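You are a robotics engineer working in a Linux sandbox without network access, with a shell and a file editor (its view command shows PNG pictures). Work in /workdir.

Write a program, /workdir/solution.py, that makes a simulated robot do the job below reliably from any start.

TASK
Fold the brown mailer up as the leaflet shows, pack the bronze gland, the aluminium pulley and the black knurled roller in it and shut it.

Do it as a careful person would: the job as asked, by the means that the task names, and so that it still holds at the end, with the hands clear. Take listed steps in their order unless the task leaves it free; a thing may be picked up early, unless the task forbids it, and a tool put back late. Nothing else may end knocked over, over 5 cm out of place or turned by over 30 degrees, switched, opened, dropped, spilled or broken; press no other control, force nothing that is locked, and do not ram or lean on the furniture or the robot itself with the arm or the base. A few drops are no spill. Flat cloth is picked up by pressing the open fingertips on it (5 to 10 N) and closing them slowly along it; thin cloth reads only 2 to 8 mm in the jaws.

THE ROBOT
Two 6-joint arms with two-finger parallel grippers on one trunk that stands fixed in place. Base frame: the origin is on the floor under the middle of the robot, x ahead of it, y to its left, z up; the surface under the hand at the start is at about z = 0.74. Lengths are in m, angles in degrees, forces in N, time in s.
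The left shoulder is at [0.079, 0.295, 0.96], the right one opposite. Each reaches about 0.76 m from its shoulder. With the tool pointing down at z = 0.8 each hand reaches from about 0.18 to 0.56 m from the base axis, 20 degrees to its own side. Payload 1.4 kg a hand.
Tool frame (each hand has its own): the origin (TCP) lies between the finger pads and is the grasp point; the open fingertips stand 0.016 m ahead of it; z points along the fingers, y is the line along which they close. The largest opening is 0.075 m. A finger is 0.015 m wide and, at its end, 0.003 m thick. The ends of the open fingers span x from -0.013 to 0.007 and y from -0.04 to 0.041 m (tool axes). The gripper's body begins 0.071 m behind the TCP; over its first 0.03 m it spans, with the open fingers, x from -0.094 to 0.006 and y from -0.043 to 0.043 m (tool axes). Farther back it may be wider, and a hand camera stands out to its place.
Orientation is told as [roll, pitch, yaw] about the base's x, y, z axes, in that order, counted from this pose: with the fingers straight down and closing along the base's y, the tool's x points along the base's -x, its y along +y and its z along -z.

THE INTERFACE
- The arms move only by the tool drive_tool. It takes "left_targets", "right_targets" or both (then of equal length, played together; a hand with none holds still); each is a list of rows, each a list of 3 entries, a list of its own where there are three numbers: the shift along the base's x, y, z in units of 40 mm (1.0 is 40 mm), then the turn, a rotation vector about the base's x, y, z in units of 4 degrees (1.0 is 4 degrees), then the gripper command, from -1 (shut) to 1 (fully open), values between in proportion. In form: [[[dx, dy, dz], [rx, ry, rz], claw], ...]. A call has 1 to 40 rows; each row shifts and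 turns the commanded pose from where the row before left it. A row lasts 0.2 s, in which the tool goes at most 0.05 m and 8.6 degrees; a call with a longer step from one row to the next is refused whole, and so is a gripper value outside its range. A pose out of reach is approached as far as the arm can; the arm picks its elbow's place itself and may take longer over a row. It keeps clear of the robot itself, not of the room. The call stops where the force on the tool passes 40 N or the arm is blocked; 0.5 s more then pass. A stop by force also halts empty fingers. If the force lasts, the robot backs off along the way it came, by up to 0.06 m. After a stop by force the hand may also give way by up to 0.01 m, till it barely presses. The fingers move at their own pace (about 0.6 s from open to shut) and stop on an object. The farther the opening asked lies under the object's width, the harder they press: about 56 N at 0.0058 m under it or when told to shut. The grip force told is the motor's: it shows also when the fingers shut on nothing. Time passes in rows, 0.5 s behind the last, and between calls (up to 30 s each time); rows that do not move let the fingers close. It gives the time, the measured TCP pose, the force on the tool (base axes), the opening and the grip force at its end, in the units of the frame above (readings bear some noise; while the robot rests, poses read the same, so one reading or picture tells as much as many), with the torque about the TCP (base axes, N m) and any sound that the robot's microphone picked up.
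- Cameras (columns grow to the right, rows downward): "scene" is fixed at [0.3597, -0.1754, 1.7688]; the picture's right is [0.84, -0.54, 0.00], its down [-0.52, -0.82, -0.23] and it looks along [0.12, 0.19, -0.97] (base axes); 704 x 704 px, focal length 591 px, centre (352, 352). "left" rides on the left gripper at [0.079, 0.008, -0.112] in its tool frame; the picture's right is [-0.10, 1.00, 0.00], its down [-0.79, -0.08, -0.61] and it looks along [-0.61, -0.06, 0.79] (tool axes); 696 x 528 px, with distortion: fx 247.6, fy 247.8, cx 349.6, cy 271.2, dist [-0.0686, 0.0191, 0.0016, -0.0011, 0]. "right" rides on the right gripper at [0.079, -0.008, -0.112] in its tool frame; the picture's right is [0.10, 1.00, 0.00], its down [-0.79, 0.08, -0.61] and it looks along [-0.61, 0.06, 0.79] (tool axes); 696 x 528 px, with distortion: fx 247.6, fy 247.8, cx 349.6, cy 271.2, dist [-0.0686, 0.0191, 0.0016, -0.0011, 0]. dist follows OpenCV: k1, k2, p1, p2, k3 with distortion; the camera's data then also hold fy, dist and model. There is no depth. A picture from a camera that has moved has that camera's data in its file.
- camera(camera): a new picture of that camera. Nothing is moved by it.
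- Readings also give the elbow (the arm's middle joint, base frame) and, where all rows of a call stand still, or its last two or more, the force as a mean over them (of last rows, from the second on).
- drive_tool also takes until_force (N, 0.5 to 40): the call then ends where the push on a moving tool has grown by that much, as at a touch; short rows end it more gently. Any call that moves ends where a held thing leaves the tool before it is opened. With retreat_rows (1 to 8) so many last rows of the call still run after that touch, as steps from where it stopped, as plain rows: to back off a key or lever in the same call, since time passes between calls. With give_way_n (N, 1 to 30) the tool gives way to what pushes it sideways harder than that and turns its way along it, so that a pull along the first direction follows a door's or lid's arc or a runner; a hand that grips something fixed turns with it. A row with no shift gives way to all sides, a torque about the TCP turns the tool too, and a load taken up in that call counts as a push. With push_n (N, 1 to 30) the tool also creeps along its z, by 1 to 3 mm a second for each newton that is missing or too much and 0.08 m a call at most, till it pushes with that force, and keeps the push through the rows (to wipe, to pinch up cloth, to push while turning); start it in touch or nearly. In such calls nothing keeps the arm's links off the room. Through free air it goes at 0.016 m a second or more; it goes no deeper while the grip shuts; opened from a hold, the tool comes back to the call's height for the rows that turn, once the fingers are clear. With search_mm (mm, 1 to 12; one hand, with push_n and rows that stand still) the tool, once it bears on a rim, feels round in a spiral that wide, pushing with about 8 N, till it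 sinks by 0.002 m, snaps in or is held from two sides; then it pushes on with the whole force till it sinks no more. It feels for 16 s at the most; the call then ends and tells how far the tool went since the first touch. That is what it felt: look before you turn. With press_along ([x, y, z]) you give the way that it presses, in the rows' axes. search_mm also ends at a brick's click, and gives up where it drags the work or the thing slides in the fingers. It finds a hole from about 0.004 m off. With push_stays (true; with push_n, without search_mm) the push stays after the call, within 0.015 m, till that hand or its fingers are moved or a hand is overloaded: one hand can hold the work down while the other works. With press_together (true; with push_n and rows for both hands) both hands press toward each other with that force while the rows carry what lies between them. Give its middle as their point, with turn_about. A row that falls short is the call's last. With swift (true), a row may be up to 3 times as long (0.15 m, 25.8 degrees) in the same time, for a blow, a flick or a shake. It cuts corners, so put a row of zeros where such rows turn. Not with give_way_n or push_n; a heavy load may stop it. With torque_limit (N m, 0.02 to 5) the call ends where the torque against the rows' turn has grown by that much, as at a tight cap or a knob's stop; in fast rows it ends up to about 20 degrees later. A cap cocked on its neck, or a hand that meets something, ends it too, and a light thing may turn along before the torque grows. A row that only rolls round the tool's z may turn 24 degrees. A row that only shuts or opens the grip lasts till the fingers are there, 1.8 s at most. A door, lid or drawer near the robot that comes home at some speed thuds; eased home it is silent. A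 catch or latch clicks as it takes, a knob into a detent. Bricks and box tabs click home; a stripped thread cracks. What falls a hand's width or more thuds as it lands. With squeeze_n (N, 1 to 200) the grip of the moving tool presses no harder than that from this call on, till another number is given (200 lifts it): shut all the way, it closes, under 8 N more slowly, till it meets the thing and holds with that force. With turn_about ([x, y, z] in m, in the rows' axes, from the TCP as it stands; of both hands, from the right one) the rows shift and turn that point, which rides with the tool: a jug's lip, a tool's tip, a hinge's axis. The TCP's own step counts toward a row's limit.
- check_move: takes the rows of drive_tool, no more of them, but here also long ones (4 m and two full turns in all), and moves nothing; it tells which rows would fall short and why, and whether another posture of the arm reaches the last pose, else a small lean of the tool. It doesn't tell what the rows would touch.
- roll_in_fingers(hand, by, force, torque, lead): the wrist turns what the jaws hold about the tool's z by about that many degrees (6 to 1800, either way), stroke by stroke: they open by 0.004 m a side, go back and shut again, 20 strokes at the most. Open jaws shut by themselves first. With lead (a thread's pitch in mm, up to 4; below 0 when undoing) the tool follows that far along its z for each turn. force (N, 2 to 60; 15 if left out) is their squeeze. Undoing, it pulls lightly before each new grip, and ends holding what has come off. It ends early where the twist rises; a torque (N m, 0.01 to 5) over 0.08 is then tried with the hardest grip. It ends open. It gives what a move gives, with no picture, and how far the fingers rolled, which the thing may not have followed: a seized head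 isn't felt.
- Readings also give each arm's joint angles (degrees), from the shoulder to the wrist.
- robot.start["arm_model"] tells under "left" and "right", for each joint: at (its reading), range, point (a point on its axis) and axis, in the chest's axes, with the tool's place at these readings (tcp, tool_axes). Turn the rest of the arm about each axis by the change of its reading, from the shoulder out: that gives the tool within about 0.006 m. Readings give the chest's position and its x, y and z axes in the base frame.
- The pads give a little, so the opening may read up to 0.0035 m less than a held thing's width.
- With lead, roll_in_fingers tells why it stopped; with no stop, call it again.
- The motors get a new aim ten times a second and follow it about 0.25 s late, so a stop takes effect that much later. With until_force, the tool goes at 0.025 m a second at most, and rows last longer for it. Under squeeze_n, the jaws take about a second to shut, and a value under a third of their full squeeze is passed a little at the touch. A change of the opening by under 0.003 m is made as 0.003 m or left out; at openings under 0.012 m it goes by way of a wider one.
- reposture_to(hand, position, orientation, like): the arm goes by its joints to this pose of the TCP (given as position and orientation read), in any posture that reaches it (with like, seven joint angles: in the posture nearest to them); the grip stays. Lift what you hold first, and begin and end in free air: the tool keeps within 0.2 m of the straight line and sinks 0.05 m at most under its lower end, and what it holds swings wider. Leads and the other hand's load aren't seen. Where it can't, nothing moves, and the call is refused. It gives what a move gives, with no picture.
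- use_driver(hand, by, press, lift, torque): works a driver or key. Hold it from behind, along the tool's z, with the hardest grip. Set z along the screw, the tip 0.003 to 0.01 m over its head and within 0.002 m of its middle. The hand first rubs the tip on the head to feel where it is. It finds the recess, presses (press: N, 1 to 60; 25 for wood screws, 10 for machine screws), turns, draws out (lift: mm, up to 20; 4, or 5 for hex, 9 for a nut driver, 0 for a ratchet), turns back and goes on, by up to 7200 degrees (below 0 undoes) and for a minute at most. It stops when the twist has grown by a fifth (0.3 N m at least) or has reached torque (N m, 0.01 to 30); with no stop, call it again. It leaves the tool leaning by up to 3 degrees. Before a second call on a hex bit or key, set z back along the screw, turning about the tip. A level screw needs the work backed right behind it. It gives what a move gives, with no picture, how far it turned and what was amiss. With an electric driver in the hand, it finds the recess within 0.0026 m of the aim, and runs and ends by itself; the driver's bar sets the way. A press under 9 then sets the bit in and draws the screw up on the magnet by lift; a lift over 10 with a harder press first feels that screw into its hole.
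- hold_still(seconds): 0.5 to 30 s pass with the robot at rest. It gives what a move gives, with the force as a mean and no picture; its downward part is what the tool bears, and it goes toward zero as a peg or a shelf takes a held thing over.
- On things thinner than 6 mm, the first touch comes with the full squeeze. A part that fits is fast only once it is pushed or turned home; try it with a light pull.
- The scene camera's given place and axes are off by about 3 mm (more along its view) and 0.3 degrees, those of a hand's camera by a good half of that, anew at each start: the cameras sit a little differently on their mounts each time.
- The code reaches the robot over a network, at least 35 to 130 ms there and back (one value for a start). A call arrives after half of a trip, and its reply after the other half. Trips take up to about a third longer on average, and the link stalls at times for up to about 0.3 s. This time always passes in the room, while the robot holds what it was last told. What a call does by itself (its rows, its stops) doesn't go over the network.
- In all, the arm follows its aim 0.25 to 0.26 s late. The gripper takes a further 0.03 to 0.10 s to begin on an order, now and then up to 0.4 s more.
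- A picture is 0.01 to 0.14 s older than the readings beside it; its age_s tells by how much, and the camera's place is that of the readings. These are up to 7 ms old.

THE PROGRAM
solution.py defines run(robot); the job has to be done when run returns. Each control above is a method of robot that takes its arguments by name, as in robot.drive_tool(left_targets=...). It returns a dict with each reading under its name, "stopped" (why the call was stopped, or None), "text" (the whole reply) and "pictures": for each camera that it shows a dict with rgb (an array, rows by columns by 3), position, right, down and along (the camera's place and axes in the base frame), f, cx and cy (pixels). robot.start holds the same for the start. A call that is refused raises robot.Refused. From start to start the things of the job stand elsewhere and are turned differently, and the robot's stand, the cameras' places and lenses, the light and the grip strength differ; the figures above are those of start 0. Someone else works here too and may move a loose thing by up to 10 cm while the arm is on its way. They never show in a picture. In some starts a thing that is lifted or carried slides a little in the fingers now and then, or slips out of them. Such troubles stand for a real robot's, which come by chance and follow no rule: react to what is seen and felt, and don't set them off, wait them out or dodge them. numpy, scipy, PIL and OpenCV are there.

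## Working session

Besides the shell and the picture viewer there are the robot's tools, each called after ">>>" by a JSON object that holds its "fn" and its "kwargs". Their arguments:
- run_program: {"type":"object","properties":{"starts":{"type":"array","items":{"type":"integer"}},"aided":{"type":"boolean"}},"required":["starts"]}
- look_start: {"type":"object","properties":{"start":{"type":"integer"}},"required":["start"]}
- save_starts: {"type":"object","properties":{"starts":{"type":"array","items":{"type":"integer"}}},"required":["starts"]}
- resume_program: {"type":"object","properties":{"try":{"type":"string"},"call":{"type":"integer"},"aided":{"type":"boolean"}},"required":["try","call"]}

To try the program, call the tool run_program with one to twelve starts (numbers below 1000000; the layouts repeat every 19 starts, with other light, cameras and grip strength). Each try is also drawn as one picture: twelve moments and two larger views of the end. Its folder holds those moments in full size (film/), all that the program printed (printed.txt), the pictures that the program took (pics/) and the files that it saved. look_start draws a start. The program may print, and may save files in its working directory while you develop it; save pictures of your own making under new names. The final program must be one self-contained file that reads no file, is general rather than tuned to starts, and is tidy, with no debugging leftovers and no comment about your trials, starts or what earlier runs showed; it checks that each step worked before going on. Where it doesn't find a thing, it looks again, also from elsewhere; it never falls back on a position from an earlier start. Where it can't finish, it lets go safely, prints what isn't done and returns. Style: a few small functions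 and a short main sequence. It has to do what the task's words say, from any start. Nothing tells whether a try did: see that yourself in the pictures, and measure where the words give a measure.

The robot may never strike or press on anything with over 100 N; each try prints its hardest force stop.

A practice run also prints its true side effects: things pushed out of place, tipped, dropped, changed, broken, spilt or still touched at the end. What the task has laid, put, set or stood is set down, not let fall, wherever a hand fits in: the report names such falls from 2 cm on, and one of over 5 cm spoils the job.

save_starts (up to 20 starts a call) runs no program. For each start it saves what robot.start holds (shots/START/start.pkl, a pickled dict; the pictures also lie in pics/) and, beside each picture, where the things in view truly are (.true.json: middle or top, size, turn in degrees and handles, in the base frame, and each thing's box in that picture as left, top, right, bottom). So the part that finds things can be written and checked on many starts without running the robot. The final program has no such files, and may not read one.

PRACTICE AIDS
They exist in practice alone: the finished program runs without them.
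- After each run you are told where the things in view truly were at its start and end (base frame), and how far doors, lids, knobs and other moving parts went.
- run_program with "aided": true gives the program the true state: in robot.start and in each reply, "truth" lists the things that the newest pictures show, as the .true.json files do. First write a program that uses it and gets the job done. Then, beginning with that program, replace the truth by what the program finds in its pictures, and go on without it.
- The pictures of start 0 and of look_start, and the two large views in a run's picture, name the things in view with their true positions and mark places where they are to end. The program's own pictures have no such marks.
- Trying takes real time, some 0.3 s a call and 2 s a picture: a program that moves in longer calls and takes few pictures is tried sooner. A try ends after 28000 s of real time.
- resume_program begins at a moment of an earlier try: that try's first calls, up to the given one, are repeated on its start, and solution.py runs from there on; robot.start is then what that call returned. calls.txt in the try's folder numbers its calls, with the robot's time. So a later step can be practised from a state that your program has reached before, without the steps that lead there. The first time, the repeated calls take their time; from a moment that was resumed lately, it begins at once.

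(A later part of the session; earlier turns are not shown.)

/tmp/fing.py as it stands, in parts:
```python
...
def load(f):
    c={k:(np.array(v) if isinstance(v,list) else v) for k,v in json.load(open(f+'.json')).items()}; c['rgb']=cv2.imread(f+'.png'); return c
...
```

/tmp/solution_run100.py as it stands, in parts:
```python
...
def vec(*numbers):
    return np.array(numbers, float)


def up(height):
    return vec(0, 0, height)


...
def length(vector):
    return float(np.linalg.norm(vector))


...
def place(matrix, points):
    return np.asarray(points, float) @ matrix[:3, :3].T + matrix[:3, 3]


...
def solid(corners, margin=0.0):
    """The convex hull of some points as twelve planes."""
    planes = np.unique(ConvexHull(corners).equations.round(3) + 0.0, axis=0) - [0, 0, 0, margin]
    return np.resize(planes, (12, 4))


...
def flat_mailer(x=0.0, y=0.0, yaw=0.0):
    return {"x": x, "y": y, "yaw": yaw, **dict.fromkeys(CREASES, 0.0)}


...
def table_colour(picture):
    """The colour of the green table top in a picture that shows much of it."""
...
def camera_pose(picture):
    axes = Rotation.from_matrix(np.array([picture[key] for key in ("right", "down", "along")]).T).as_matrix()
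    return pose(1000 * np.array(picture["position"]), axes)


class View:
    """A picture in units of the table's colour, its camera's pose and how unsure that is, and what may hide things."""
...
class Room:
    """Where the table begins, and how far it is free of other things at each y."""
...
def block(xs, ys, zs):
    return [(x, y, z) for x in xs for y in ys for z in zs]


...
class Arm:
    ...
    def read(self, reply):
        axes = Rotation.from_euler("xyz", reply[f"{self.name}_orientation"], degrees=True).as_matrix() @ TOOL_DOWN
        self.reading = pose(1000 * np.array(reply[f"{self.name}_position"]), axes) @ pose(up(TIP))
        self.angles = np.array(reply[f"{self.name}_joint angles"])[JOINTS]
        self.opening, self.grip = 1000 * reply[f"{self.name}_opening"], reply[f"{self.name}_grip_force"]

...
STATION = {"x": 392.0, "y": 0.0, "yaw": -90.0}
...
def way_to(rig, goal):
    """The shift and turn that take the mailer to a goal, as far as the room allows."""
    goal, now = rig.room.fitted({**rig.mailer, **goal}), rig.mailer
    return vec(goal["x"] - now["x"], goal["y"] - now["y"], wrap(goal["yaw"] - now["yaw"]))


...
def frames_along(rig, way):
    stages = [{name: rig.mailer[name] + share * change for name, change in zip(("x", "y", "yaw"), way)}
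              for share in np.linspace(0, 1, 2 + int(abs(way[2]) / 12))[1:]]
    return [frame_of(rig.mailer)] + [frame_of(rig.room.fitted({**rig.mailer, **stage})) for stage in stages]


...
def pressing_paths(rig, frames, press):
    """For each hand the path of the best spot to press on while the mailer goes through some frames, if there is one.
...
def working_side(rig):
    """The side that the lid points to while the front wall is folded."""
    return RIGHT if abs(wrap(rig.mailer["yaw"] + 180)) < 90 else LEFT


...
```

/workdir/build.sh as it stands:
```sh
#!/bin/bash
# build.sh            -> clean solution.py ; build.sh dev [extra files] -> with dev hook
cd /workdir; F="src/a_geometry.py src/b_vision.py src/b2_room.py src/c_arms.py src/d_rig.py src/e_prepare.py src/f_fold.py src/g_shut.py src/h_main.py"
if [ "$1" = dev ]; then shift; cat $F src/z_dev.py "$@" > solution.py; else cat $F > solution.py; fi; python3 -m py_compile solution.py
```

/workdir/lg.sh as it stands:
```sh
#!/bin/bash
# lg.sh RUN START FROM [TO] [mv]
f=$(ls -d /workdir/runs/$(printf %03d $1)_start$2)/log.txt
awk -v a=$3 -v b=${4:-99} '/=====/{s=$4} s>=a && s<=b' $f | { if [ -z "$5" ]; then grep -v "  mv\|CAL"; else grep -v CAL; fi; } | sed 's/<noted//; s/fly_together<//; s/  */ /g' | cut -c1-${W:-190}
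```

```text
truly, parts that move: brown mailer right outer wall turns from 90 (shut) to 0 (open) degrees: -0 at the start, -0 to 90.5 on the way, 89.6 at the end; brown mailer right wall top turns from 90 (shut) to 0 (open) degrees: 0 at the start, -0.3 to 98.8 on the way, 89.6 at the end; brown mailer left inner wall turns from 90 (shut) to 0 (open) degrees: 0 at the start, 0 to 110.5 on the way, 99 at the end; brown mailer right inner wall turns from 90 (shut) to 0 (open) degrees: 0 at the start, 0 to 110.8 on the way, 89.8 at the end; brown mailer right front ear turns from 90 (shut) to 0 (open) degrees: -0 at the start, -10.6 to 167.4 on the way, 89.5 at the end; brown mailer left wall top turns from 90 (shut) to 0 (open) degrees: 0 at the start, 0 to 98.5 on the way, 80.3 at the end; brown mailer left outer wall turns from 90 (shut) to 0 (open) degrees: -0 at the start, -0 to 90.5 on the way, 89.7 at the end; brown mailer right back ear turns from 90 (shut) to 0 (open) degrees: 0 at the start, -70.6 to 172 on the way, 89.5 at the end
The mailer is folded, packed and shut.

start 106: the program ran to its end; ended at 882 s after 620 calls; force stops 0; side effects: none; picture: runs/100_start106/film.png
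truly, at the start (base frame, m): brown mailer middle [0.399, 0.038, 0.741], turned -85.0 degrees; bronze gland middle [0.603, 0.24, 0.748], turned -127.0 degrees; brown mailer inside top [0.403, 0.039, 0.743], turned -85.0 degrees; aluminium pulley middle [0.517, 0.208, 0.748], turned -17.0 degrees; black knurled roller middle [0.636, -0.25, 0.748], turned -118.0 degrees; brown mailer right front ear middle [0.323, -0.087, 0.741], turned to -0.0 degrees (shut 90.0, open 0.0); brown mailer front wall middle [0.312, 0.031, 0.741], turned to 0.0 degrees (shut 90.0, open 0.0); brown mailer right outer wall middle [0.409, -0.093, 0.741], turned to -0.0 degrees (shut 90.0, open 0.0); brown mailer right wall top middle [0.412, -0.129, 0.741], turned to 0.0 degrees (shut 90.0, open 0.0); brown mailer right inner wall middle [0.415, -0.165, 0.741], turned to 0.0 degrees (shut 90.0, open 0.0); brown mailer right back ear middle [0.494, -0.073, 0.741], turned to 0.0 degrees (shut 90.0, open 0.0); brown mailer left front ear middle [0.304, 0.15, 0.741], turned to -0.0 degrees (shut 90.0, open 0.0); brown mailer back wall middle [0.485, 0.045, 0.741], turned to -0.0 degrees (shut 90.0, open 0.0); brown mailer left inner wall middle [0.382, 0.241, 0.741], turned to 0.0 degrees (shut 90.0, open 0.0); brown mailer left outer wall middle [0.388, 0.169, 0.741], turned to -0.0 degrees (shut 90.0, open 0.0); brown mailer left wall top middle [0.385, 0.206, 0.741], turned to 0.0 degrees (shut 90.0, open 0.0)
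truly, at the end (base frame, m): brown mailer middle [0.409, 0.003, 0.741], turned -90.0 degrees; brown mailer left wall top middle [0.409, 0.098, 0.808], turned to 80.1 degrees (shut 90.0, open 0.0); brown mailer right wall top middle [0.41, -0.092, 0.808], turned to 86.5 degrees (shut 90.0, open 0.0); brown mailer left outer wall middle [0.409, 0.101, 0.775], turned to 89.7 degrees (shut 90.0, open 0.0); brown mailer right outer wall middle [0.41, -0.096, 0.775], turned to 89.6 degrees (shut 90.0, open 0.0); brown mailer left inner wall middle [0.409, 0.094, 0.776], turned to 99.2 degrees (shut 90.0, open 0.0); brown mailer right inner wall middle [0.41, -0.088, 0.775], turned to 92.9 degrees (shut 90.0, open 0.0); brown mailer left lid wing middle [0.41, 0.084, 0.781], turned to 103.1 degrees (shut 90.0, open 0.0); brown mailer right lid wing middle [0.411, -0.079, 0.781], turned to 103.3 degrees (shut 90.0, open 0.0); brown mailer lid middle [0.41, 0.003, 0.805], turned to 91.4 degrees (shut 90.0, open 0.0); brown mailer front wall middle [0.355, 0.003, 0.774], turned to 89.2 degrees (shut 90.0, open 0.0); brown mailer tuck flap middle [0.358, 0.003, 0.773], turned to 88.2 degrees (shut 90.0, open 0.0); brown mailer back wall middle [0.463, 0.003, 0.775], turned to 91.2 degrees (shut 90.0, open 0.0)
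truly, parts that move: brown mailer right front ear turns from 90 (shut) to 0 (open) degrees: -0 at the start, -9.1 to 166.6 on the way, 89.5 at the end; brown mailer front wall turns from 90 (shut) to 0 (open) degrees: 0 at the start, 0 to 139.4 on the way, 89.2 at the end; brown mailer right outer wall turns from 90 (shut) to 0 (open) degrees: -0 at the start, -0 to 90.5 on the way, 89.6 at the end; brown mailer right wall top turns from 90 (shut) to 0 (open) degrees: 0 at the start, -0.3 to 98.5 on the way, 86.5 at the end; brown mailer right inner wall turns from 90 (shut) to 0 (open) degrees: 0 at the start, 0 to 110.6 on the way, 92.9 at the end; brown mailer right back ear turns from 90 (shut) to 0 (open) degrees: 0 at the start, -37 to 169.3 on the way, 89.5 at the end; brown mailer left front ear turns from 90 (shut) to 0 (open) degrees: -0 at the start, -9.1 to 163.9 on the way, 89.5 at the end; brown mailer back wall turns from 90 (shut) to 0 (open) degrees: -0 at the start, -0 to 150.4 on the way, 91.2 at the end
The mailer is folded, packed and shut.

start 107: the program ran to its end; ended at 388 s after 346 calls; force stops 0; side effects: none; picture: runs/100_start107/film.png
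truly, at the start (base frame, m): brown mailer middle [0.475, 0.013, 0.741], turned 62.0 degrees; bronze gland middle [0.477, 0.348, 0.748], turned 8.0 degrees; brown mailer inside top [0.471, 0.014, 0.743], turned 62.0 degrees; aluminium pulley middle [0.478, 0.263, 0.748], turned 91.0 degrees; black knurled roller middle [0.646, -0.256, 0.748], turned -87.0 degrees; brown mailer left lid wing middle [0.27, -0.006, 0.741], turned to 0.0 degrees (shut 90.0, open 0.0); brown mailer lid middle [0.322, 0.092, 0.741], turned to -0.0 degrees (shut 90.0, open 0.0); brown mailer tuck flap middle [0.249, 0.13, 0.741], turned to -0.0 degrees (shut 90.0, open 0.0); brown mailer left back ear middle [0.344, -0.053, 0.741], turned to 0.0 degrees (shut 90.0, open 0.0); brown mailer right lid wing middle [0.373, 0.191, 0.741], turned to 0.0 degrees (shut 90.0, open 0.0); brown mailer back wall middle [0.398, 0.053, 0.741], turned to -0.0 degrees (shut 90.0, open 0.0); brown mailer left inner wall middle [0.381, -0.168, 0.741], turned to 0.0 degrees (shut 90.0, open 0.0); brown mailer left wall top middle [0.397, -0.136, 0.741], turned to 0.0 degrees (shut 90.0, open 0.0); brown mailer left outer wall middle [0.414, -0.104, 0.741], turned to -0.0 degrees (shut 90.0, open 0.0); brown mailer right back ear middle [0.454, 0.158, 0.741], turned to 0.0 degrees (shut 90.0, open 0.0); brown mailer left front ear middle [0.496, -0.132, 0.741], turned to -0.0 degrees (shut 90.0, open 0.0)
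truly, at the end (base frame, m): brown mailer middle [0.41, 0.039, 0.742], turned 49.0 degrees; bronze gland middle [0.393, 0.441, 0.748], turned 25.0 degrees; brown mailer inside top [0.407, 0.042, 0.743], turned 49.0 degrees; aluminium pulley middle [0.478, 0.439, 0.748], turned 114.0 degrees; black knurled roller middle [0.393, -0.432, 0.748], turned -114.0 degrees; brown mailer right lid wing middle [0.352, 0.236, 0.742], turned to 0.0 degrees (shut 90.0, open 0.0); brown mailer right back ear middle [0.423, 0.185, 0.742], turned to 0.0 degrees (shut 90.0, open 0.0); brown mailer lid middle [0.279, 0.151, 0.742], turned to -0.0 degrees (shut 90.0, open 0.0); brown mailer left front ear middle [0.398, -0.107, 0.742], turned to 0.0 degrees (shut 90.0, open 0.0); brown mailer back wall middle [0.344, 0.096, 0.742], turned to 0.0 degrees (shut 90.0, open 0.0); brown mailer left inner wall middle [0.278, -0.115, 0.742], turned to -0.0 degrees (shut 90.0, open 0.0); brown mailer tuck flap middle [0.217, 0.205, 0.741], turned to -0.0 degrees (shut 90.0, open 0.0); brown mailer right outer wall middle [0.496, 0.139, 0.742], turned to 0.0 degrees (shut 90.0, open 0.0); brown mailer left wall top middle [0.301, -0.088, 0.742], turned to -0.0 degrees (shut 90.0, open 0.0); brown mailer right wall top middle [0.52, 0.167, 0.742], turned to -0.1 degrees (shut 90.0, open 0.0); brown mailer right inner wall middle [0.543, 0.194, 0.742], turned to 0.1 degrees (shut 90.0, open 0.0)
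truly, parts that move: brown mailer left lid wing turns from 90 (shut) to 0 (open) degrees: 0 at the start, 0 to 0 on the way, 0 at the end; brown mailer lid turns from 90 (shut) to 0 (open) degrees: -0 at the start, -0 to -0 on the way, -0 at the end; brown mailer tuck flap turns from 90 (shut) to 0 (open) degrees: -0 at the start, -0 to -0 on the way, -0 at the end; brown mailer left back ear turns from 90 (shut) to 0 (open) degrees: 0 at the start, 0 to 0.1 on the way, 0.1 at the end; brown mailer right lid wing turns from 90 (shut) to 0 (open) degrees: 0 at the start, 0 to 0 on the way, 0 at the end; brown mailer back wall turns from 90 (shut) to 0 (open) degrees: -0 at the start, -0 to -0 on the way, 0 at the end; brown mailer left inner wall turns from 90 (shut) to 0 (open) degrees: 0 at the start, 0 to 0 on the way, -0 at the end; brown mailer left wall top turns from 90 (shut) to 0 (open) degrees: 0 at the start, 0 to 0 on the way, -0 at the end
Stopped because the mailer does not slide to its place. Not done: turn the mailer; lift the flap; raise the back wall; fold the front wall; turn the mailer back; fold the back wall; fold the left ears; fold the right ears; roll in the right wall; roll in the left wall; pack the bronze gland; pack the aluminium pulley; pack the black knurled roller; fold the flap and the wings; shut the lid

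start 108: the program ran to its end; ended at 910 s after 627 calls; force stops 0; side effects: none; picture: runs/100_start108/film.png
truly, at the start (base frame, m): brown mailer middle [0.302, 0.059, 0.741], turned -103.0 degrees; bronze gland middle [0.531, 0.331, 0.748], turned 159.0 degrees; brown mailer inside top [0.306, 0.058, 0.743], turned -103.0 degrees; aluminium pulley middle [0.428, 0.36, 0.748], turned 155.0 degrees; black knurled roller middle [0.456, -0.191, 0.748], turned -172.0 degrees; brown mailer right outer wall middle [0.273, -0.069, 0.741], turned to -0.0 degrees (shut 90.0, open 0.0); brown mailer right front ear middle [0.192, -0.038, 0.741], turned to -0.0 degrees (shut 90.0, open 0.0); brown mailer front wall middle [0.217, 0.078, 0.741], turned to 0.0 degrees (shut 90.0, open 0.0); brown mailer right wall top middle [0.265, -0.105, 0.741], turned to 0.0 degrees (shut 90.0, open 0.0); brown mailer right back ear middle [0.36, -0.076, 0.741], turned to 0.0 degrees (shut 90.0, open 0.0); brown mailer back wall middle [0.387, 0.04, 0.741], turned to -0.0 degrees (shut 90.0, open 0.0); brown mailer left inner wall middle [0.347, 0.258, 0.741], turned to 0.0 degrees (shut 90.0, open 0.0); brown mailer left wall top middle [0.339, 0.223, 0.741], turned to 0.0 degrees (shut 90.0, open 0.0); brown mailer right inner wall middle [0.257, -0.14, 0.741], turned to 0.0 degrees (shut 90.0, open 0.0); brown mailer left outer wall middle [0.331, 0.187, 0.741], turned to -0.0 degrees (shut 90.0, open 0.0); brown mailer left front ear middle [0.245, 0.194, 0.741], turned to -0.0 degrees (shut 90.0, open 0.0)
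truly, at the end (base frame, m): brown mailer left wall top middle [0.408, 0.084, 0.808], turned to 80.3 degrees (shut 90.0, open 0.0); brown mailer right wall top middle [0.407, -0.106, 0.808], turned to 89.8 degrees (shut 90.0, open 0.0); brown mailer left outer wall middle [0.408, 0.087, 0.775], turned to 89.7 degrees (shut 90.0, open 0.0); brown mailer left inner wall middle [0.408, 0.08, 0.776], turned to 99.0 degrees (shut 90.0, open 0.0); brown mailer right outer wall middle [0.407, -0.11, 0.775], turned to 89.6 degrees (shut 90.0, open 0.0); brown mailer left lid wing middle [0.409, 0.07, 0.783], turned to 103.4 degrees (shut 90.0, open 0.0); brown mailer right inner wall middle [0.407, -0.102, 0.775], turned to 89.6 degrees (shut 90.0, open 0.0); brown mailer right lid wing middle [0.408, -0.092, 0.783], turned to 103.3 degrees (shut 90.0, open 0.0); brown mailer lid middle [0.408, -0.011, 0.806], turned to 90.2 degrees (shut 90.0, open 0.0); brown mailer tuck flap middle [0.356, -0.011, 0.775], turned to 89.4 degrees (shut 90.0, open 0.0); brown mailer front wall middle [0.353, -0.011, 0.774], turned to 89.2 degrees (shut 90.0, open 0.0); brown mailer back wall middle [0.461, -0.011, 0.775], turned to 91.1 degrees (shut 90.0, open 0.0); leaflet middle [0.778, 0.083, 0.873], turned -103.0 degrees
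truly, parts that move: brown mailer right outer wall turns from 90 (shut) to 0 (open) degrees: -0 at the start, -0 to 90.5 on the way, 89.6 at the end; brown mailer right front ear turns from 90 (shut) to 0 (open) degrees: -0 at the start, -10.7 to 161.5 on the way, 89.5 at the end; brown mailer front wall turns from 90 (shut) to 0 (open) degrees: 0 at the start, 0 to 140.1 on the way, 89.2 at the end; brown mailer right wall top turns from 90 (shut) to 0 (open) degrees: 0 at the start, -0.3 to 98.6 on the way, 89.8 at the end; brown mailer right back ear turns from 90 (shut) to 0 (open) degrees: 0 at the start, -61 to 168 on the way, 89.5 at the end; brown mailer back wall turns from 90 (shut) to 0 (open) degrees: -0 at the start, -0 to 157.3 on the way, 91.1 at the end; brown mailer left inner wall turns from 90 (shut) to 0 (open) degrees: 0 at the start, -0.4 to 110.6 on the way, 99 at the end; brown mailer left wall top turns from 90 (shut) to 0 (open) degrees: 0 at the start, 0 to 98.8 on the way, 80.3 at the end
The mailer is folded, packed and shut.

start 109: the program ran to its end; ended at 949 s after 637 calls; force stops 0; side effects: none; picture: runs/100_start109/film.png
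truly, at the start (base frame, m): brown mailer middle [0.471, -0.088, 0.741], turned -27.0 degrees; bronze gland middle [0.36, 0.215, 0.748], turned -3.0 degrees; brown mailer inside top [0.473, -0.085, 0.743], turned -27.0 degrees; aluminium pulley middle [0.474, 0.243, 0.748], turned 28.0 degrees; black knurled roller middle [0.498, -0.361, 0.748], turned -62.0 degrees; brown mailer left front ear middle [0.326, -0.11, 0.741], turned to -0.0 degrees (shut 90.0, open 0.0); brown mailer front wall middle [0.432, -0.166, 0.741], turned to 0.0 degrees (shut 90.0, open 0.0); brown mailer left back ear middle [0.405, 0.042, 0.741], turned to 0.0 degrees (shut 90.0, open 0.0); brown mailer left inner wall middle [0.29, 0.005, 0.741], turned to 0.0 degrees (shut 90.0, open 0.0); brown mailer left wall top middle [0.322, -0.012, 0.741], turned to 0.0 degrees (shut 90.0, open 0.0); brown mailer left lid wing middle [0.451, 0.116, 0.741], turned to 0.0 degrees (shut 90.0, open 0.0); brown mailer left outer wall middle [0.354, -0.028, 0.741], turned to -0.0 degrees (shut 90.0, open 0.0); brown mailer right front ear middle [0.538, -0.219, 0.741], turned to -0.0 degrees (shut 90.0, open 0.0); brown mailer back wall middle [0.511, -0.011, 0.741], turned to -0.0 degrees (shut 90.0, open 0.0); brown mailer lid middle [0.55, 0.065, 0.741], turned to -0.0 degrees (shut 90.0, open 0.0); brown mailer right outer wall middle [0.588, -0.148, 0.741], turned to -0.0 degrees (shut 90.0, open 0.0)
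truly, at the end (base frame, m): brown mailer middle [0.399, 0.004, 0.741], turned -88.0 degrees; brown mailer left wall top middle [0.396, 0.099, 0.808], turned to 80.4 degrees (shut 90.0, open 0.0); brown mailer right wall top middle [0.403, -0.091, 0.808], turned to 89.9 degrees (shut 90.0, open 0.0); brown mailer left outer wall middle [0.396, 0.102, 0.775], turned to 89.7 degrees (shut 90.0, open 0.0); brown mailer left inner wall middle [0.396, 0.095, 0.776], turned to 98.9 degrees (shut 90.0, open 0.0); brown mailer right outer wall middle [0.403, -0.095, 0.775], turned to 89.6 degrees (shut 90.0, open 0.0); brown mailer left lid wing middle [0.398, 0.085, 0.781], turned to 103.1 degrees (shut 90.0, open 0.0); brown mailer right inner wall middle [0.402, -0.087, 0.775], turned to 89.4 degrees (shut 90.0, open 0.0); brown mailer right lid wing middle [0.403, -0.077, 0.781], turned to 103.2 degrees (shut 90.0, open 0.0); brown mailer lid middle [0.4, 0.004, 0.805], turned to 91.4 degrees (shut 90.0, open 0.0); brown mailer front wall middle [0.345, 0.002, 0.774], turned to 89.2 degrees (shut 90.0, open 0.0); brown mailer tuck flap middle [0.348, 0.002, 0.773], turned to 88.2 degrees (shut 90.0, open 0.0); brown mailer back wall middle [0.453, 0.006, 0.775], turned to 91.1 degrees (shut 90.0, open 0.0)
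truly, parts that move: brown mailer left front ear turns from 90 (shut) to 0 (open) degrees: -0 at the start, -4.9 to 167.7 on the way, 89.5 at the end; brown mailer front wall turns from 90 (shut) to 0 (open) degrees: 0 at the start, 0 to 137.2 on the way, 89.2 at the end; brown mailer left back ear turns from 90 (shut) to 0 (open) degrees: 0 at the start, -32.6 to 170.3 on the way, 89.5 at the end; brown mailer left inner wall turns from 90 (shut) to 0 (open) degrees: 0 at the start, -0.1 to 104.9 on the way, 98.9 at the end; brown mailer left wall top turns from 90 (shut) to 0 (open) degrees: 0 at the start, -0.1 to 98 on the way, 80.4 at the end; brown mailer left lid wing turns from 90 (shut) to 0 (open) degrees: 0 at the start, -3.3 to 172 on the way, 103.1 at the end; brown mailer left outer wall turns from 90 (shut) to 0 (open) degrees: -0 at the start, -0 to 90.6 on the way, 89.7 at the end; brown mailer right front ear turns from 90 (shut) to 0 (open) degrees: -0 at the start, -4.9 to 161.9 on the way, 89.5 at the end
The mailer is folded, packed and shut.
```

```bash
cd /workdir && cp solution.py /tmp/solution_run100.py && cp solution.py v/solution_run100.py && ls runs/100_start107 && ls runs/100_start107/pics | wc -l && sed -n '150,200p' runs/100_start107/calls.txt | cut -c1-160
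```

```text
calls.txt
film
film.png
pics
printed.txt
solution.py
260
150 177.8 s drive_tool
151 179.8 s drive_tool
152 181.1 s hold_still
153 181.2 s camera
154 181.2 s camera
155 181.3 s camera
156 182.8 s drive_tool
157 184.8 s drive_tool
158 186.2 s drive_tool
159 188.2 s drive_tool
160 189.5 s hold_still
161 189.7 s camera
162 189.7 s camera
163 189.8 s camera
164 190.9 s drive_tool
165 192.0 s drive_tool
166 194.2 s drive_tool
167 194.9 s drive_tool
168 196.1 s drive_tool
169 198.3 s drive_tool
170 201.3 s drive_tool
171 202.6 s hold_still
172 202.7 s camera
173 202.8 s camera
174 202.9 s camera
175 203.9 s drive_tool
176 205.2 s hold_still
177 205.3 s camera
178 205.3 s camera
179 205.4 s camera
180 209.0 s drive_tool
181 211.0 s drive_tool
182 212.3 s drive_tool
183 214.3 s drive_tool
184 215.6 s hold_still
185 215.7 s camera
186 215.8 s camera
187 215.9 s camera
188 217.5 s drive_tool
189 219.4 s drive_tool
190 220.8 s drive_tool
191 222.8 s drive_tool
192 224.1 s hold_still
193 224.1 s camera
194 224.2 s camera
195 224.3 s camera
196 225.8 s drive_tool
197 227.8 s drive_tool
198 229.1 s drive_tool
199 231.1 s drive_tool
200 232.4 s hold_still
```

View /workdir/runs/100_start107/film.png

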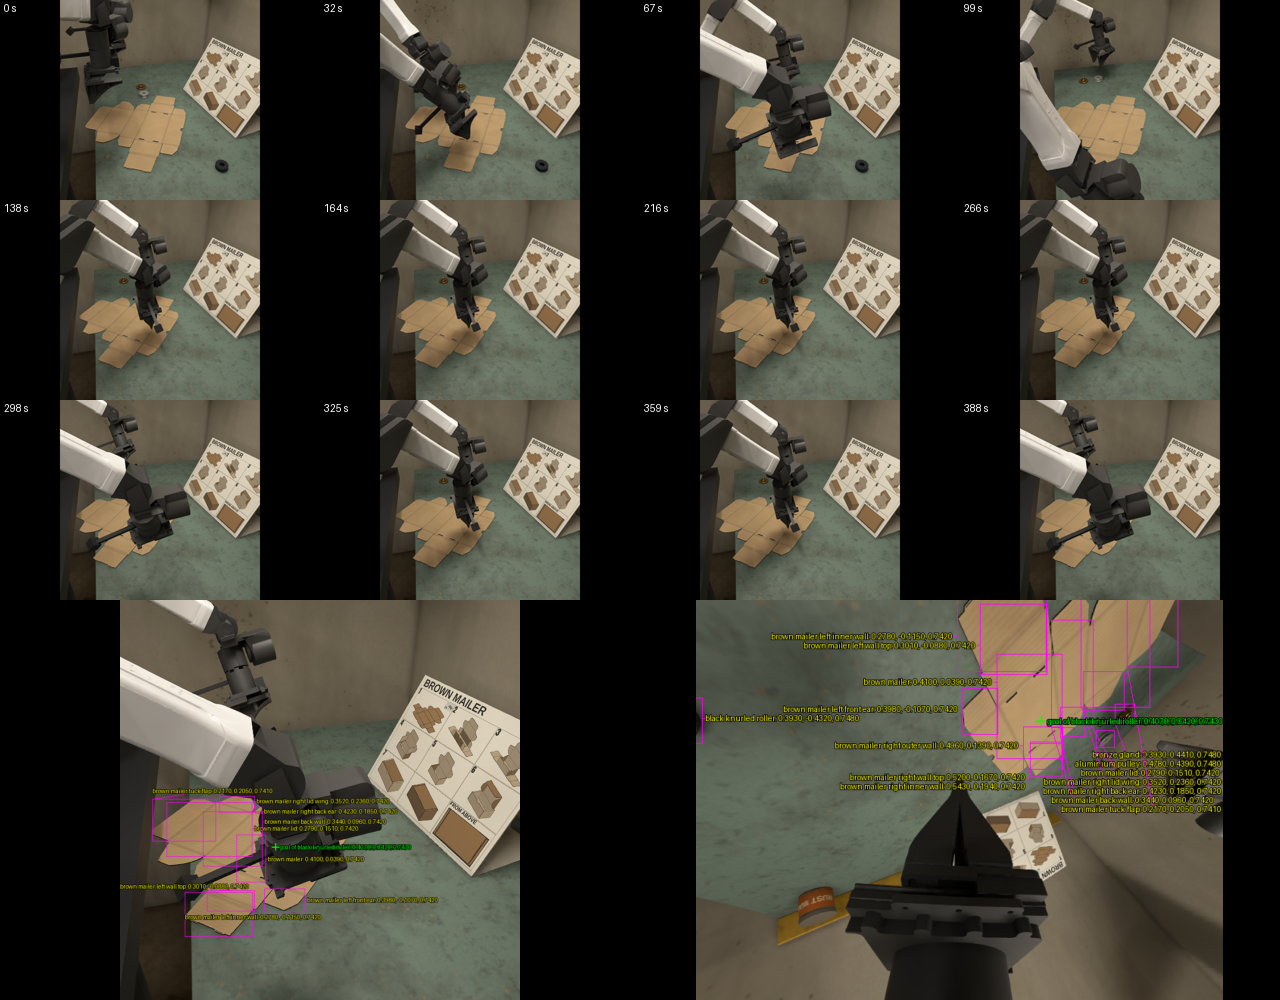

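```bash
cd /workdir && ls runs/100_start107/pics | head -8; cat > /tmp/t107.py <<'EOF'
import sys, json, glob, pickle, numpy as np
from PIL import Image
exec(open('/workdir/v/solution_run100.py').read())
def pic(path):
    d=json.load(open(path.replace('.png','.json'))); d['rgb']=np.array(Image.open(path).convert('RGB')); return d
fs=sorted(glob.glob('/workdir/runs/100_start107/pics/*scene.png')); print(fs[:3], len(fs))
p0=pic(fs[0]); print({k:v for k,v in p0.items() if k!='rgb'})
EOF
python3 /tmp/t107.py; cat src/z_dev.py | head -90
```

```text
000_left.json
000_left.png
000_right.json
000_right.png
000_scene.json
000_scene.png
003_scene.json
003_scene.png
['/workdir/runs/100_start107/pics/000_scene.png', '/workdir/runs/100_start107/pics/003_scene.png', '/workdir/runs/100_start107/pics/004_scene.png'] 42
{'position': [0.3155, -0.6947, 1.3465], 'right': [0.9689, -0.2476, 0.0], 'down': [-0.1359, -0.5319, -0.8358], 'along': [0.207, 0.8098, -0.549], 'f': 777.9, 'cx': 352.0, 'cy': 352.0, 'age_s': 0.088}


# ---- dev hook
import pickle as _pk, time as _time, base64 as _b64, zlib as _zl, traceback as _tb
np.set_printoptions(precision=1, suppress=True, linewidth=220)
_LONG = {'front wall': 'front', 'back wall': 'back', 'lid': 'lid', 'tuck flap': 'flap'}
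_SH = {'front': 'F', 'back': 'B', 'lid': 'Lid', 'flap': 'Fl'}
_S = dict(T={}, t=0, n=0, states={}, looks=[], seen=set())
STATE, FROM, UNTIL, TRIES, PEEK = None, 0, 99, 3, ()
def log(*a):
    with open('log.txt', 'a') as f: print(f"[{_S['n']} t{_S['t']:.0f}]", *a, _S.pop('peek', '') if a[0] in ('  mv', '  jaws') else '', file=f)
def _short(n): return _SH.get(n) or ''.join(w[0] for w in n.split())
def _truth():
    T = _S['T']
    if 'brown mailer' not in T: return None
    m = T['brown mailer']; o = dict(x=1000*m['centre'][0], y=1000*m['centre'][1], yaw=m['yaw'])
    for n, x in T.items():
        if 'now' in x and n in _S['seen']: w = n[13:]; o[_LONG.get(w, w.replace('outer wall', 'outer').replace('inner wall', 'inner').replace('wall top', 'top').replace('lid wing', 'wing'))] = x['now']
    return o
def _where(k=2): return '<'.join(f.name for f in _tb.extract_stack()[::-1][k:k+2])
_call, _look, _jaws, _tog, _require, _fp, _cal, _agree = Rig.call, Rig.look, Rig.jaws, Rig.together, require, find_parts, Arm.calibrate, agreement
class _Spy:
    def __init__(s, robot): s._r = robot
    def __getattr__(s, k): return getattr(s._r, k)
    def camera(s, camera):
        r = s._r.camera(camera=camera); _S['n'] += 1; t = r.get('truth') or []
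        for x in (t['things'] if isinstance(t, dict) else t): _S['T'][x['name']] = x; _S['seen'].add(x['name'])
        return r
def call(self, control, **a):
    r = _call(self, control, **a); _S['t'] = r['time']; _S['n'] += 1; _S['seen'] = set()
    ex = [l for l in r['text'].split('\n') if any(k in l for k in ('short by', 'heard', 'stopped in'))]
    if ex: log('  !!', *[e.split('as far as the arm can')[-1][:200] for e in ex])
    if r['stopped']: log('  STOP', *[(k, r[k]) for k in r if k.endswith(('ft_force', 'position', 'joint angles', 'opening')) and 'chest' not in k], r['stopped'])
    _S['r'] = r
    if _S.get('step') in PEEK:
        for c in ('scene', 'left', 'right'): self.robot.camera(camera=c)
        tr = _truth(); _S['peek'] = f" || {vec(tr['x'], tr['y'], tr['yaw'])} t{_S['T']['brown mailer']['tilt']} " + ' '.join(f"{_short(n)}={tr[n]:.0f}" for n in CREASES if abs(tr.get(n, 0)) > 3 and n not in self.locked)
    return r
def agreement(*a, **k):
    _S['share'] = _agree(*a, **k); return _S['share']
def look(self, *a, **k):
    try: return _look(self, *a, **k)
    finally:
        m, tr = self.mailer, _truth(); p = lambda m: vec(m['x'], m['y'], wrap(m['yaw']))
        s = ' '.join(f"{_short(n)}={m[n]:.0f}" + (f"({tr[n]:.0f})" if tr and n in tr and abs(tr[n]-m[n]) > 1.5 else '') for n in CREASES if (abs(m[n]) > 3 and n not in self.locked) or tr and abs(tr.get(n, m[n])-m[n]) > 3)
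        log('LOOK', _where(), p(m), (p(m)-p(tr)) if tr else '', f"tilt{_S['T']['brown mailer']['tilt']}" if tr and _S['T']['brown mailer']['tilt'] else '', f"sh{_S['share'][1]:.2f}", s)
        _S['looks'].append(dict(n=_S['n'], t=_S['t'], mailer=dict(m), truth=tr, args=(a, k), arms=_pk.dumps({s: {k: v for k, v in x.__dict__.items() if k != 'sightings'} for s, x in self.arms.items()})))
def jaws(self, side, opening, *a):
    o = _jaws(self, side, opening, *a); log('  jaws', SIDES[side][0], opening, '->', round(o, 1), _S['r'][SIDES[side]+'_grip_force']); return o
def together(self, paths, pace=10, frame=None, **k):
    r = _tog(self, paths, pace, frame, **k)
    log('  mv', _where(), *[f"{SIDES[s][0]} {p[-1].point} e{self.here(s, p[-1].at, frame).point-p[-1].point}" + (f" F{p[-1].force} a{turn_between(p[-1].axes, self.here(s, p[-1].at, frame).axes)}" if length(p[-1].force) else '') for s, p in paths.items()]); return r
def require(c, trouble):
    if not c: log('FAILED', trouble)
    _require(c, trouble)
def find_parts(*a):
    f = _fp(*a); log('PARTS', _where(), *[f"{p.name[:5]} {v[:2]}" + (f" e{v[:2]-1000*vec(*_S['T'][p.name]['centre'][:2])}" if p.name in _S['T'] else '') for p, v in f.items()]); return f
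def _calibrate(self, given, seen, info):
    before = difference(self.camera(given, self.angles, self.errors), seen); _cal(self, given, seen, info)
    log('CAL', self.name, len(self.sightings), before, difference(self.camera(given, self.angles, self.errors), seen), np.round(_S['share'], 2))
Rig.call, Rig.look, Rig.jaws, Rig.together, Arm.calibrate = call, look, jaws, together, _calibrate
def run(robot):
    robot = _Spy(robot)
    if STATE:
        rig = Rig.__new__(Rig); d, _S['n'] = _pk.loads(_zl.decompress(_b64.b64decode(STATE))); rig.__dict__.update(d); rig.robot = robot
        rig.arms = {}
        for s, x in d['arms'].items(): rig.arms[s] = Arm.__new__(Arm); rig.arms[s].__dict__.update(x)
        rig.feet = {p: d['feet'][p.name] for p in PARTS if p.name in d['feet']}
        if d['room']: rig.room = Room.__new__(Room); rig.room.__dict__.update(d['room'])
    else: rig = Rig(robot)
    for i, (name, step, *args) in list(enumerate(STEPS))[FROM:UNTIL+1]:
        d = {**rig.__dict__, 'robot': None, 'views': [], 'arms': {s: a.__dict__ for s, a in rig.arms.items()}, 'room': rig.room and rig.room.__dict__, 'feet': {p.name: f for p, f in rig.feet.items()}}
        _S['states'][i] = (_S['n'], _S['t'], _pk.dumps((d, _S['n']))); log('=====', i, name); _S['step'] = i
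        def noted(rig, *args):
            try: step(rig, *args)
            except Failed as f: print(f"t{_S['t']:.0f} {i} {name}: {str(f)[:90]}"); log('EXC', f); raise
        try: trouble = attempt(rig, noted, *args, tries=TRIES)
        finally: _pk.dump(dict(states=_S['states'], looks=_S['looks']), open('states.pkl', 'wb'))
        if i == 1: log('ERRORS', *[a.errors for a in rig.arms.values()], 'edge', rig.room.near_edge, 'limit', rig.room.limits[[50, 80, 110, 140, 170]])
        if trouble: print('GAVE UP'); break
    else: print('ALL DONE')
    log('END'); print('t', round(_S['t']))
```

```bash
cd /workdir && cat >> /tmp/t107.py <<'EOF'
np.set_printoptions(precision=1, suppress=True, linewidth=200)
class R: pass
rig=R()
view=View(pic(fs[1]), table_colour(p0), camera_pose(p0), (4,0.3), [solid(block((0,1),(0,1),(0,1)))])
m=flat_mailer(475,13,62)
rig.room=Room(view,m,[vec(477,348,740),vec(478,263,740),vec(646,-256,740)])
print('edge',rig.room.near_edge, rig.room.limits[::20])
for st in ((475,13,62),(410,39,49)):
    rig.mailer=flat_mailer(*st); side=working_side(rig)
    way=way_to(rig, {"x": STATION["x"], "y": -45.0 * side, "yaw": -90.0 - 72 * side}); print('state',st,'way',way)
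    w=vec(*(way[:2] * min(1.1, 130 / length(way[:2]))), np.clip(1.15 * way[2], -42, 42))
    for share in ((1, 1, 1), (1, 1, 0.6), (0.6, 0.6, 0.3), (0.5, 0.5, 0)):
        frames = frames_along(rig, w * share); paths = pressing_paths(rig, frames, 9)
        print(share, frames[-1][:2,3], {s:(place(np.linalg.inv(frames[0]),p[0].point+up(740))[:2],p[0].point[:2],p[-1].point[:2]) for s,p in paths.items()})
EOF
python3 /tmp/t107.py | tail -11
```

```text
edge 336.0 [896. 896. 896. 896. 760. 744. 728. 716. 700. 692. 740. 796.]
state (475, 13, 62) way [-83.  32. -80.]
(1, 1, 1) [383.7  48.2] {-1: (array([112., 175.]), array([373.1, 194. ]), array([429.1, 251. ])), 1: (array([-60., -90.]), array([526.3, -82.2]), array([358.1, -56.9]))}
(1, 1, 0.6) [383.7  48.2] {-1: (array([112., 175.]), array([373.1, 194. ]), array([368.6, 255.4])), 1: (array([-60., -90.]), array([526.3, -82.2]), array([389.6, -59.8]))}
(0.6, 0.6, 0.3) [420.2  34.1] {-1: (array([112., 175.]), array([373.1, 194. ]), array([360.2, 233. ])), 1: (array([-120.,  -85.]), array([ 493.7, -132.9]), array([ 406.7, -112.3]))}
(0.5, 0.5, 0) [429.4  30.6] {-1: (array([210.,  28.]), array([548.9, 211.6]), array([503.2, 229.2])), 1: (array([-120.,  -85.]), array([ 493.7, -132.9]), array([ 448.1, -115.3]))}
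state (410, 39, 49) way [-18.   6. -67.]
(1, 1, 1) [390.2  45.6] {}
(1, 1, 0.6) [390.2  45.6] {-1: (array([120.,  85.]), array([424.6, 185.3]), array([465.7, 171.8])), 1: (array([-60., -90.]), array([438.6, -65.3]), array([371.6, -61. ]))}
(0.6, 0.6, 0.3) [398.1  43. ] {-1: (array([120.,  85.]), array([424.6, 185.3]), array([444.3, 182.6])), 1: (array([-60., -90.]), array([438.6, -65.3]), array([403.2, -65.1]))}
(0.5, 0.5, 0) [400.1  42.3] {-1: (array([210.,  28.]), array([526.6, 215.9]), array([516.7, 219.2])), 1: (array([-120.,  -85.]), array([ 395.4, -107.3]), array([ 385.5, -104. ]))}
```

```bash
cd /workdir && echo "UNTIL, TRIES = 5, 1" > /tmp/x.py; ./build.sh dev /tmp/x.py
```

```text
(no output)
```

>>> {"fn": "run_program", "kwargs": {"starts": [107], "aided": true}}

```text
start 107: the program ran to its end; ended at 218 s after 187 calls; force stops 0; side effects: none; picture: runs/101_start107/film.png
truly, at the start (base frame, m): brown mailer middle [0.475, 0.013, 0.741], turned 62.0 degrees; bronze gland middle [0.477, 0.348, 0.748], turned 8.0 degrees; brown mailer inside top [0.471, 0.014, 0.743], turned 62.0 degrees; aluminium pulley middle [0.478, 0.263, 0.748], turned 91.0 degrees; black knurled roller middle [0.646, -0.256, 0.748], turned -87.0 degrees; brown mailer left lid wing middle [0.27, -0.006, 0.741], turned to 0.0 degrees (shut 90.0, open 0.0); brown mailer lid middle [0.322, 0.092, 0.741], turned to -0.0 degrees (shut 90.0, open 0.0); brown mailer tuck flap middle [0.249, 0.13, 0.741], turned to -0.0 degrees (shut 90.0, open 0.0); brown mailer left back ear middle [0.344, -0.053, 0.741], turned to 0.0 degrees (shut 90.0, open 0.0); brown mailer right lid wing middle [0.373, 0.191, 0.741], turned to 0.0 degrees (shut 90.0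, open 0.0); brown mailer back wall middle [0.398, 0.053, 0.741], turned to -0.0 degrees (shut 90.0, open 0.0); brown mailer left inner wall middle [0.381, -0.168, 0.741], turned to 0.0 degrees (shut 90.0, open 0.0); brown mailer left wall top middle [0.397, -0.136, 0.741], turned to 0.0 degrees (shut 90.0, open 0.0); brown mailer left outer wall middle [0.414, -0.104, 0.741], turned to -0.0 degrees (shut 90.0, open 0.0); brown mailer right back ear middle [0.454, 0.158, 0.741], turned to 0.0 degrees (shut 90.0, open 0.0); brown mailer left front ear middle [0.496, -0.132, 0.741], turned to -0.0 degrees (shut 90.0, open 0.0)
truly, at the end (base frame, m): brown mailer middle [0.416, 0.036, 0.742], turned 50.0 degrees; bronze gland middle [0.394, 0.44, 0.748], turned 24.0 degrees; brown mailer inside top [0.413, 0.039, 0.743], turned 50.0 degrees; aluminium pulley middle [0.476, 0.437, 0.748], turned 114.0 degrees; black knurled roller middle [0.399, -0.438, 0.748], turned -121.0 degrees; brown mailer right lid wing middle [0.355, 0.233, 0.742], turned to 0.0 degrees (shut 90.0, open 0.0); brown mailer right back ear middle [0.426, 0.182, 0.742], turned to 0.0 degrees (shut 90.0, open 0.0); brown mailer lid middle [0.284, 0.147, 0.741], turned to 0.0 degrees (shut 90.0, open 0.0); brown mailer left front ear middle [0.405, -0.11, 0.742], turned to 0.0 degrees (shut 90.0, open 0.0); brown mailer back wall middle [0.349, 0.092, 0.742], turned to -0.0 degrees (shut 90.0, open 0.0); brown mailer left inner wall middle [0.285, -0.12, 0.742], turned to -0.0 degrees (shut 90.0, open 0.0); brown mailer tuck flap middle [0.221, 0.2, 0.741], turned to -0.0 degrees (shut 90.0, open 0.0); brown mailer left wall top middle [0.308, -0.092, 0.742], turned to -0.0 degrees (shut 90.0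, open 0.0); brown mailer right outer wall middle [0.5, 0.137, 0.742], turned to 0.0 degrees (shut 90.0, open 0.0); brown mailer right wall top middle [0.524, 0.165, 0.742], turned to -0.1 degrees (shut 90.0, open 0.0); brown mailer right inner wall middle [0.547, 0.192, 0.742], turned to 0.1 degrees (shut 90.0, open 0.0)
truly, parts that move: brown mailer left lid wing turns from 90 (shut) to 0 (open) degrees: 0 at the start, 0 to 0 on the way, 0 at the end; brown mailer lid turns from 90 (shut) to 0 (open) degrees: -0 at the start, -0 to -0 on the way, 0 at the end; brown mailer tuck flap turns from 90 (shut) to 0 (open) degrees: -0 at the start, -0 to -0 on the way, -0 at the end; brown mailer left back ear turns from 90 (shut) to 0 (open) degrees: 0 at the start, 0 to 0.1 on the way, 0.1 at the end; brown mailer right lid wing turns from 90 (shut) to 0 (open) degrees: 0 at the start, 0 to 0 on the way, 0 at the end; brown mailer back wall turns from 90 (shut) to 0 (open) degrees: -0 at the start, -0 to -0 on the way, -0 at the end; brown mailer left inner wall turns from 90 (shut) to 0 (open) degrees: 0 at the start, 0 to 0 on the way, -0 at the end; brown mailer left wall top turns from 90 (shut) to 0 (open) degrees: 0 at the start, 0 to 0 on the way, -0 at the end
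t206 5 turn the mailer: the mailer does not slide to its place
GAVE UP
t 218
```

```bash
cd /workdir && W=250 ./lg.sh 101 107 1 1 | grep ERRORS; W=230 ./lg.sh 101 107 5 5 mv | head -34; ls runs/101_start107/pics | tail -8
```

```text
[39 t42] ERRORS [ 0. 0. 0. -3.9 0.3 0.9 -18.3 -0.9 1.9 -0.1 -0.1 -3.1 0.2 0.1 0. ] [-0.5 -0.5 1. -1.2 -1.1 -1.2 -3.3 -2.3 1.7 1. 2. 3.8 0. 0.1 0. ] edge 404.0 limit [896. 760. 740. 720. 696.] 
[103 t123] ===== 5 turn the mailer 
[104 t126] mv stand_by l [-235. -20. 160.] e[-2.5 0.8 -2.3] r [235. -20. 160.] e[ 3.2 -0.2 -1.4] 
[108 t127] LOOK slide_sideways [473. 12.4 62.5] [-2. -0.6 0.5] sh0.95 
[109 t131] mv stroke l [545.1 211.7 9. ] e[2.5 0.2 3.6] r [525.2 -82.3 9. ] e[ 1.9 -0.9 2. ] 
[110 t133] mv stroke<slide_sideways l [545.1 211.7 2. ] e[-5. 1. 1.6] F[ 0. 0. -9.] a[0.1 1. 0.1] r [525.2 -82.3 2. ] e[-1.3 -2.5 3. ] F[ 0. 0. -9.] a[-0.6 0.6 -0.1] 
[111 t135] mv stroke<slide_sideways l [533.3 212.6 2. ] e[-0.4 1.2 0.8] F[-4.6 -0.5 -9. ] a[ 0.4 -0.4 -0.2] r [449.8 -69.9 2. ] e[15. -1.8 3.2] F[-4.6 0.8 -9. ] a[-0.3 -2.8 0.2] 
[112 t137] mv stroke l [533.3 212.6 72. ] e[ 0.3 1.9 -6.2] r [449.8 -69.9 72. ] e[-0.6 -3.8 -7.3] 
[116 t138] LOOK stroke<slide_sideways [448.3 21.9 56.3] [-1.7 -1.1 0.3] sh0.92 
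[117 t140] mv stroke l [541.4 212.2 9. ] e[ 2.9 -0.3 1.8] r [490. -78. 9.] e[1.8 2.7 2.7] 
[118 t142] mv stroke<slide_sideways l [541.4 212.2 2. ] e[-2.8 2.1 1.4] F[ 0. 0. -9.] a[0.5 0.7 0.2] r [490. -78. 2.] e[-1. 0.9 3.1] F[ 0. 0. -9.] a[-0. 0.5 0.2] 
[119 t144] mv stroke<slide_sideways l [543.5 202.6 2. ] e[-2.4 0.4 1.9] F[ 0.3 -4.6 -9. ] a[0.1 0.3 0.1] r [430. -69.4 2. ] e[16.7 -0.9 3.2] F[-4.6 0.7 -9. ] a[ 0.1 -2.8 0.3] 
[120 t146] mv stroke l [543.5 202.6 72. ] e[-0.9 2.4 -5.7] r [430. -69.4 72. ] e[-0.2 -1.5 -6.3] 
[124 t148] LOOK stroke<slide_sideways [431.1 27.1 50.3] [-0.9 -0.9 0.3] sh0.93 
[125 t149] mv stroke l [543.8 206.5 9. ] e[ 1.5 -0.1 1.2] r [462. -76.5 9. ] e[0.8 3.7 2.6] 
[126 t151] mv stroke<slide_sideways l [543.8 206.5 2. ] e[-4.4 0.6 1.8] F[ 0. 0. -9.] a[0.3 0.8 0.2] r [462. -76.5 2. ] e[-2.6 1. 3.2] F[ 0. 0. -9.] a[-0.1 0.7 0.1] 
[127 t153] mv stroke<slide_sideways l [522.3 216.4 2. ] e[ 8.6 -3.7 1.3] F[-4.2 1.9 -9. ] a[ 0.1 -2.3 -0.4] r [440.5 -66.7 2. ] e[ 8.4 -2.4 3. ] F[-4.2 1.9 -9. ] a[ 0.1 -1.2 -0.1] 
[128 t155] mv stroke l [522.3 216.4 72. ] e[-1.8 -1.3 -6.3] r [440.5 -66.7 72. ] e[-0.3 -3. -7.4] 
[132 t156] LOOK stroke<slide_sideways [425.4 30.6 50.1] [-1.6 -0.4 0.1] sh0.92 
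[133 t158] mv stroke l [538.7 209.7 9. ] e[1. 1.1 2.2] r [455.9 -73.1 9. ] e[1.3 1.2 2.5] 
[134 t160] mv stroke<slide_sideways l [538.7 209.7 2. ] e[-5.2 2.6 1.5] F[ 0. 0. -9.] a[0.3 0.9 0.5] r [455.9 -73.1 2. ] e[-2.6 -0.3 3.6] F[ 0. 0. -9.] a[-0.3 0.6 0. ] 
[135 t161] mv stroke<slide_sideways l [520.3 217.6 2. ] e[4.3 0.7 0.6] F[-4.3 1.8 -9. ] a[ 0.8 -1.4 -0.1] r [437.5 -65.2 2. ] e[ 6.2 -2.7 3.4] F[-4.3 1.8 -9. ] a[ 0.1 -0.7 -0.1] 
[136 t163] mv stroke l [520.3 217.6 72. ] e[-1. -0.5 -4.9] r [437.5 -65.2 72. ] e[-0.4 -1.2 -4.1] 
[140 t165] LOOK stroke<slide_sideways [420.7 32.8 50.1] [-1.3 -0.2 0.1] sh0.92 
[141 t166] mv stroke l [534. 211.8 9. ] e[1.9 0.2 2.2] r [451.2 -71. 9. ] e[-0.9 1.7 2.4] 
[142 t168] mv stroke<slide_sideways l [534. 211.8 2. ] e[-3.5 1. 1.4] F[ 0. 0. -9.] a[0.2 0.6 0.3] r [451.2 -71. 2. ] e[-4.2 -0.1 3.4] F[ 0. 0. -9.] a[-0.1 0.7 -0.1] 
[143 t170] mv stroke<slide_sideways l [518.2 218.5 2. ] e[ 5.5 -0.5 0.8] F[-4.3 1.8 -9. ] a[ 0.4 -1.6 -0.3] r [435.4 -64.3 2. ] e[ 4.1 -2.5 3.3] F[-4.3 1.8 -9. ] a[ 0.2 -0.5 -0.1] 
[144 t172] mv stroke l [518.2 218.5 72. ] e[-1.4 0.7 -4.1] r [435.4 -64.3 72. ] e[ 0.8 -3.6 -5.7] 
[148 t173] LOOK stroke<slide_sideways [418.4 34.2 50.2] [-1.6 -0.8 0.2] sh0.92 
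[149 t175] mv stroke l [531.3 213.4 9. ] e[0.6 1.3 2.6] r [449.1 -69.5 9. ] e[-0.7 1.7 2.8] 
[150 t177] mv stroke<slide_sideways l [531.3 213.4 2. ] e[-5.5 2.2 1.5] F[ 0. 0. -9.] a[0.5 1.1 0.3] r [449.1 -69.5 2. ] e[-3.7 -0.2 3.5] F[ 0. 0. -9.] a[-0.2 0.8 0. ] 
[151 t178] mv stroke<slide_sideways l [516.8 219.4 2. ] e[3.3 0.7 1. ] F[-4.3 1.8 -9. ] a[ 0.7 -1. 0.3] r [434.6 -63.6 2. ] e[ 3.5 -2. 3.5] F[-4.3 1.8 -9. ] a[ 0.1 -0.4 0.2] 
[152 t180] mv stroke l [516.8 219.4 72. ] e[-2.3 -0.5 -5.1] r [434.6 -63.6 72. ] e[-2.1 -3.1 -5.2] 
[156 t181] LOOK stroke<slide_sideways [416.3 35.1 50.2] [-1.7 0.1 0.2] sh0.92 
[157 t183] mv stroke l [529.3 214.3 9. ] e[0.9 0. 2.4] r [446.9 -68.6 9. ] e[0. 4.5 2.8] 
190_right.json
190_right.png
196_scene.json
196_scene.png
197_left.json
197_left.png
198_right.json
198_right.png
```

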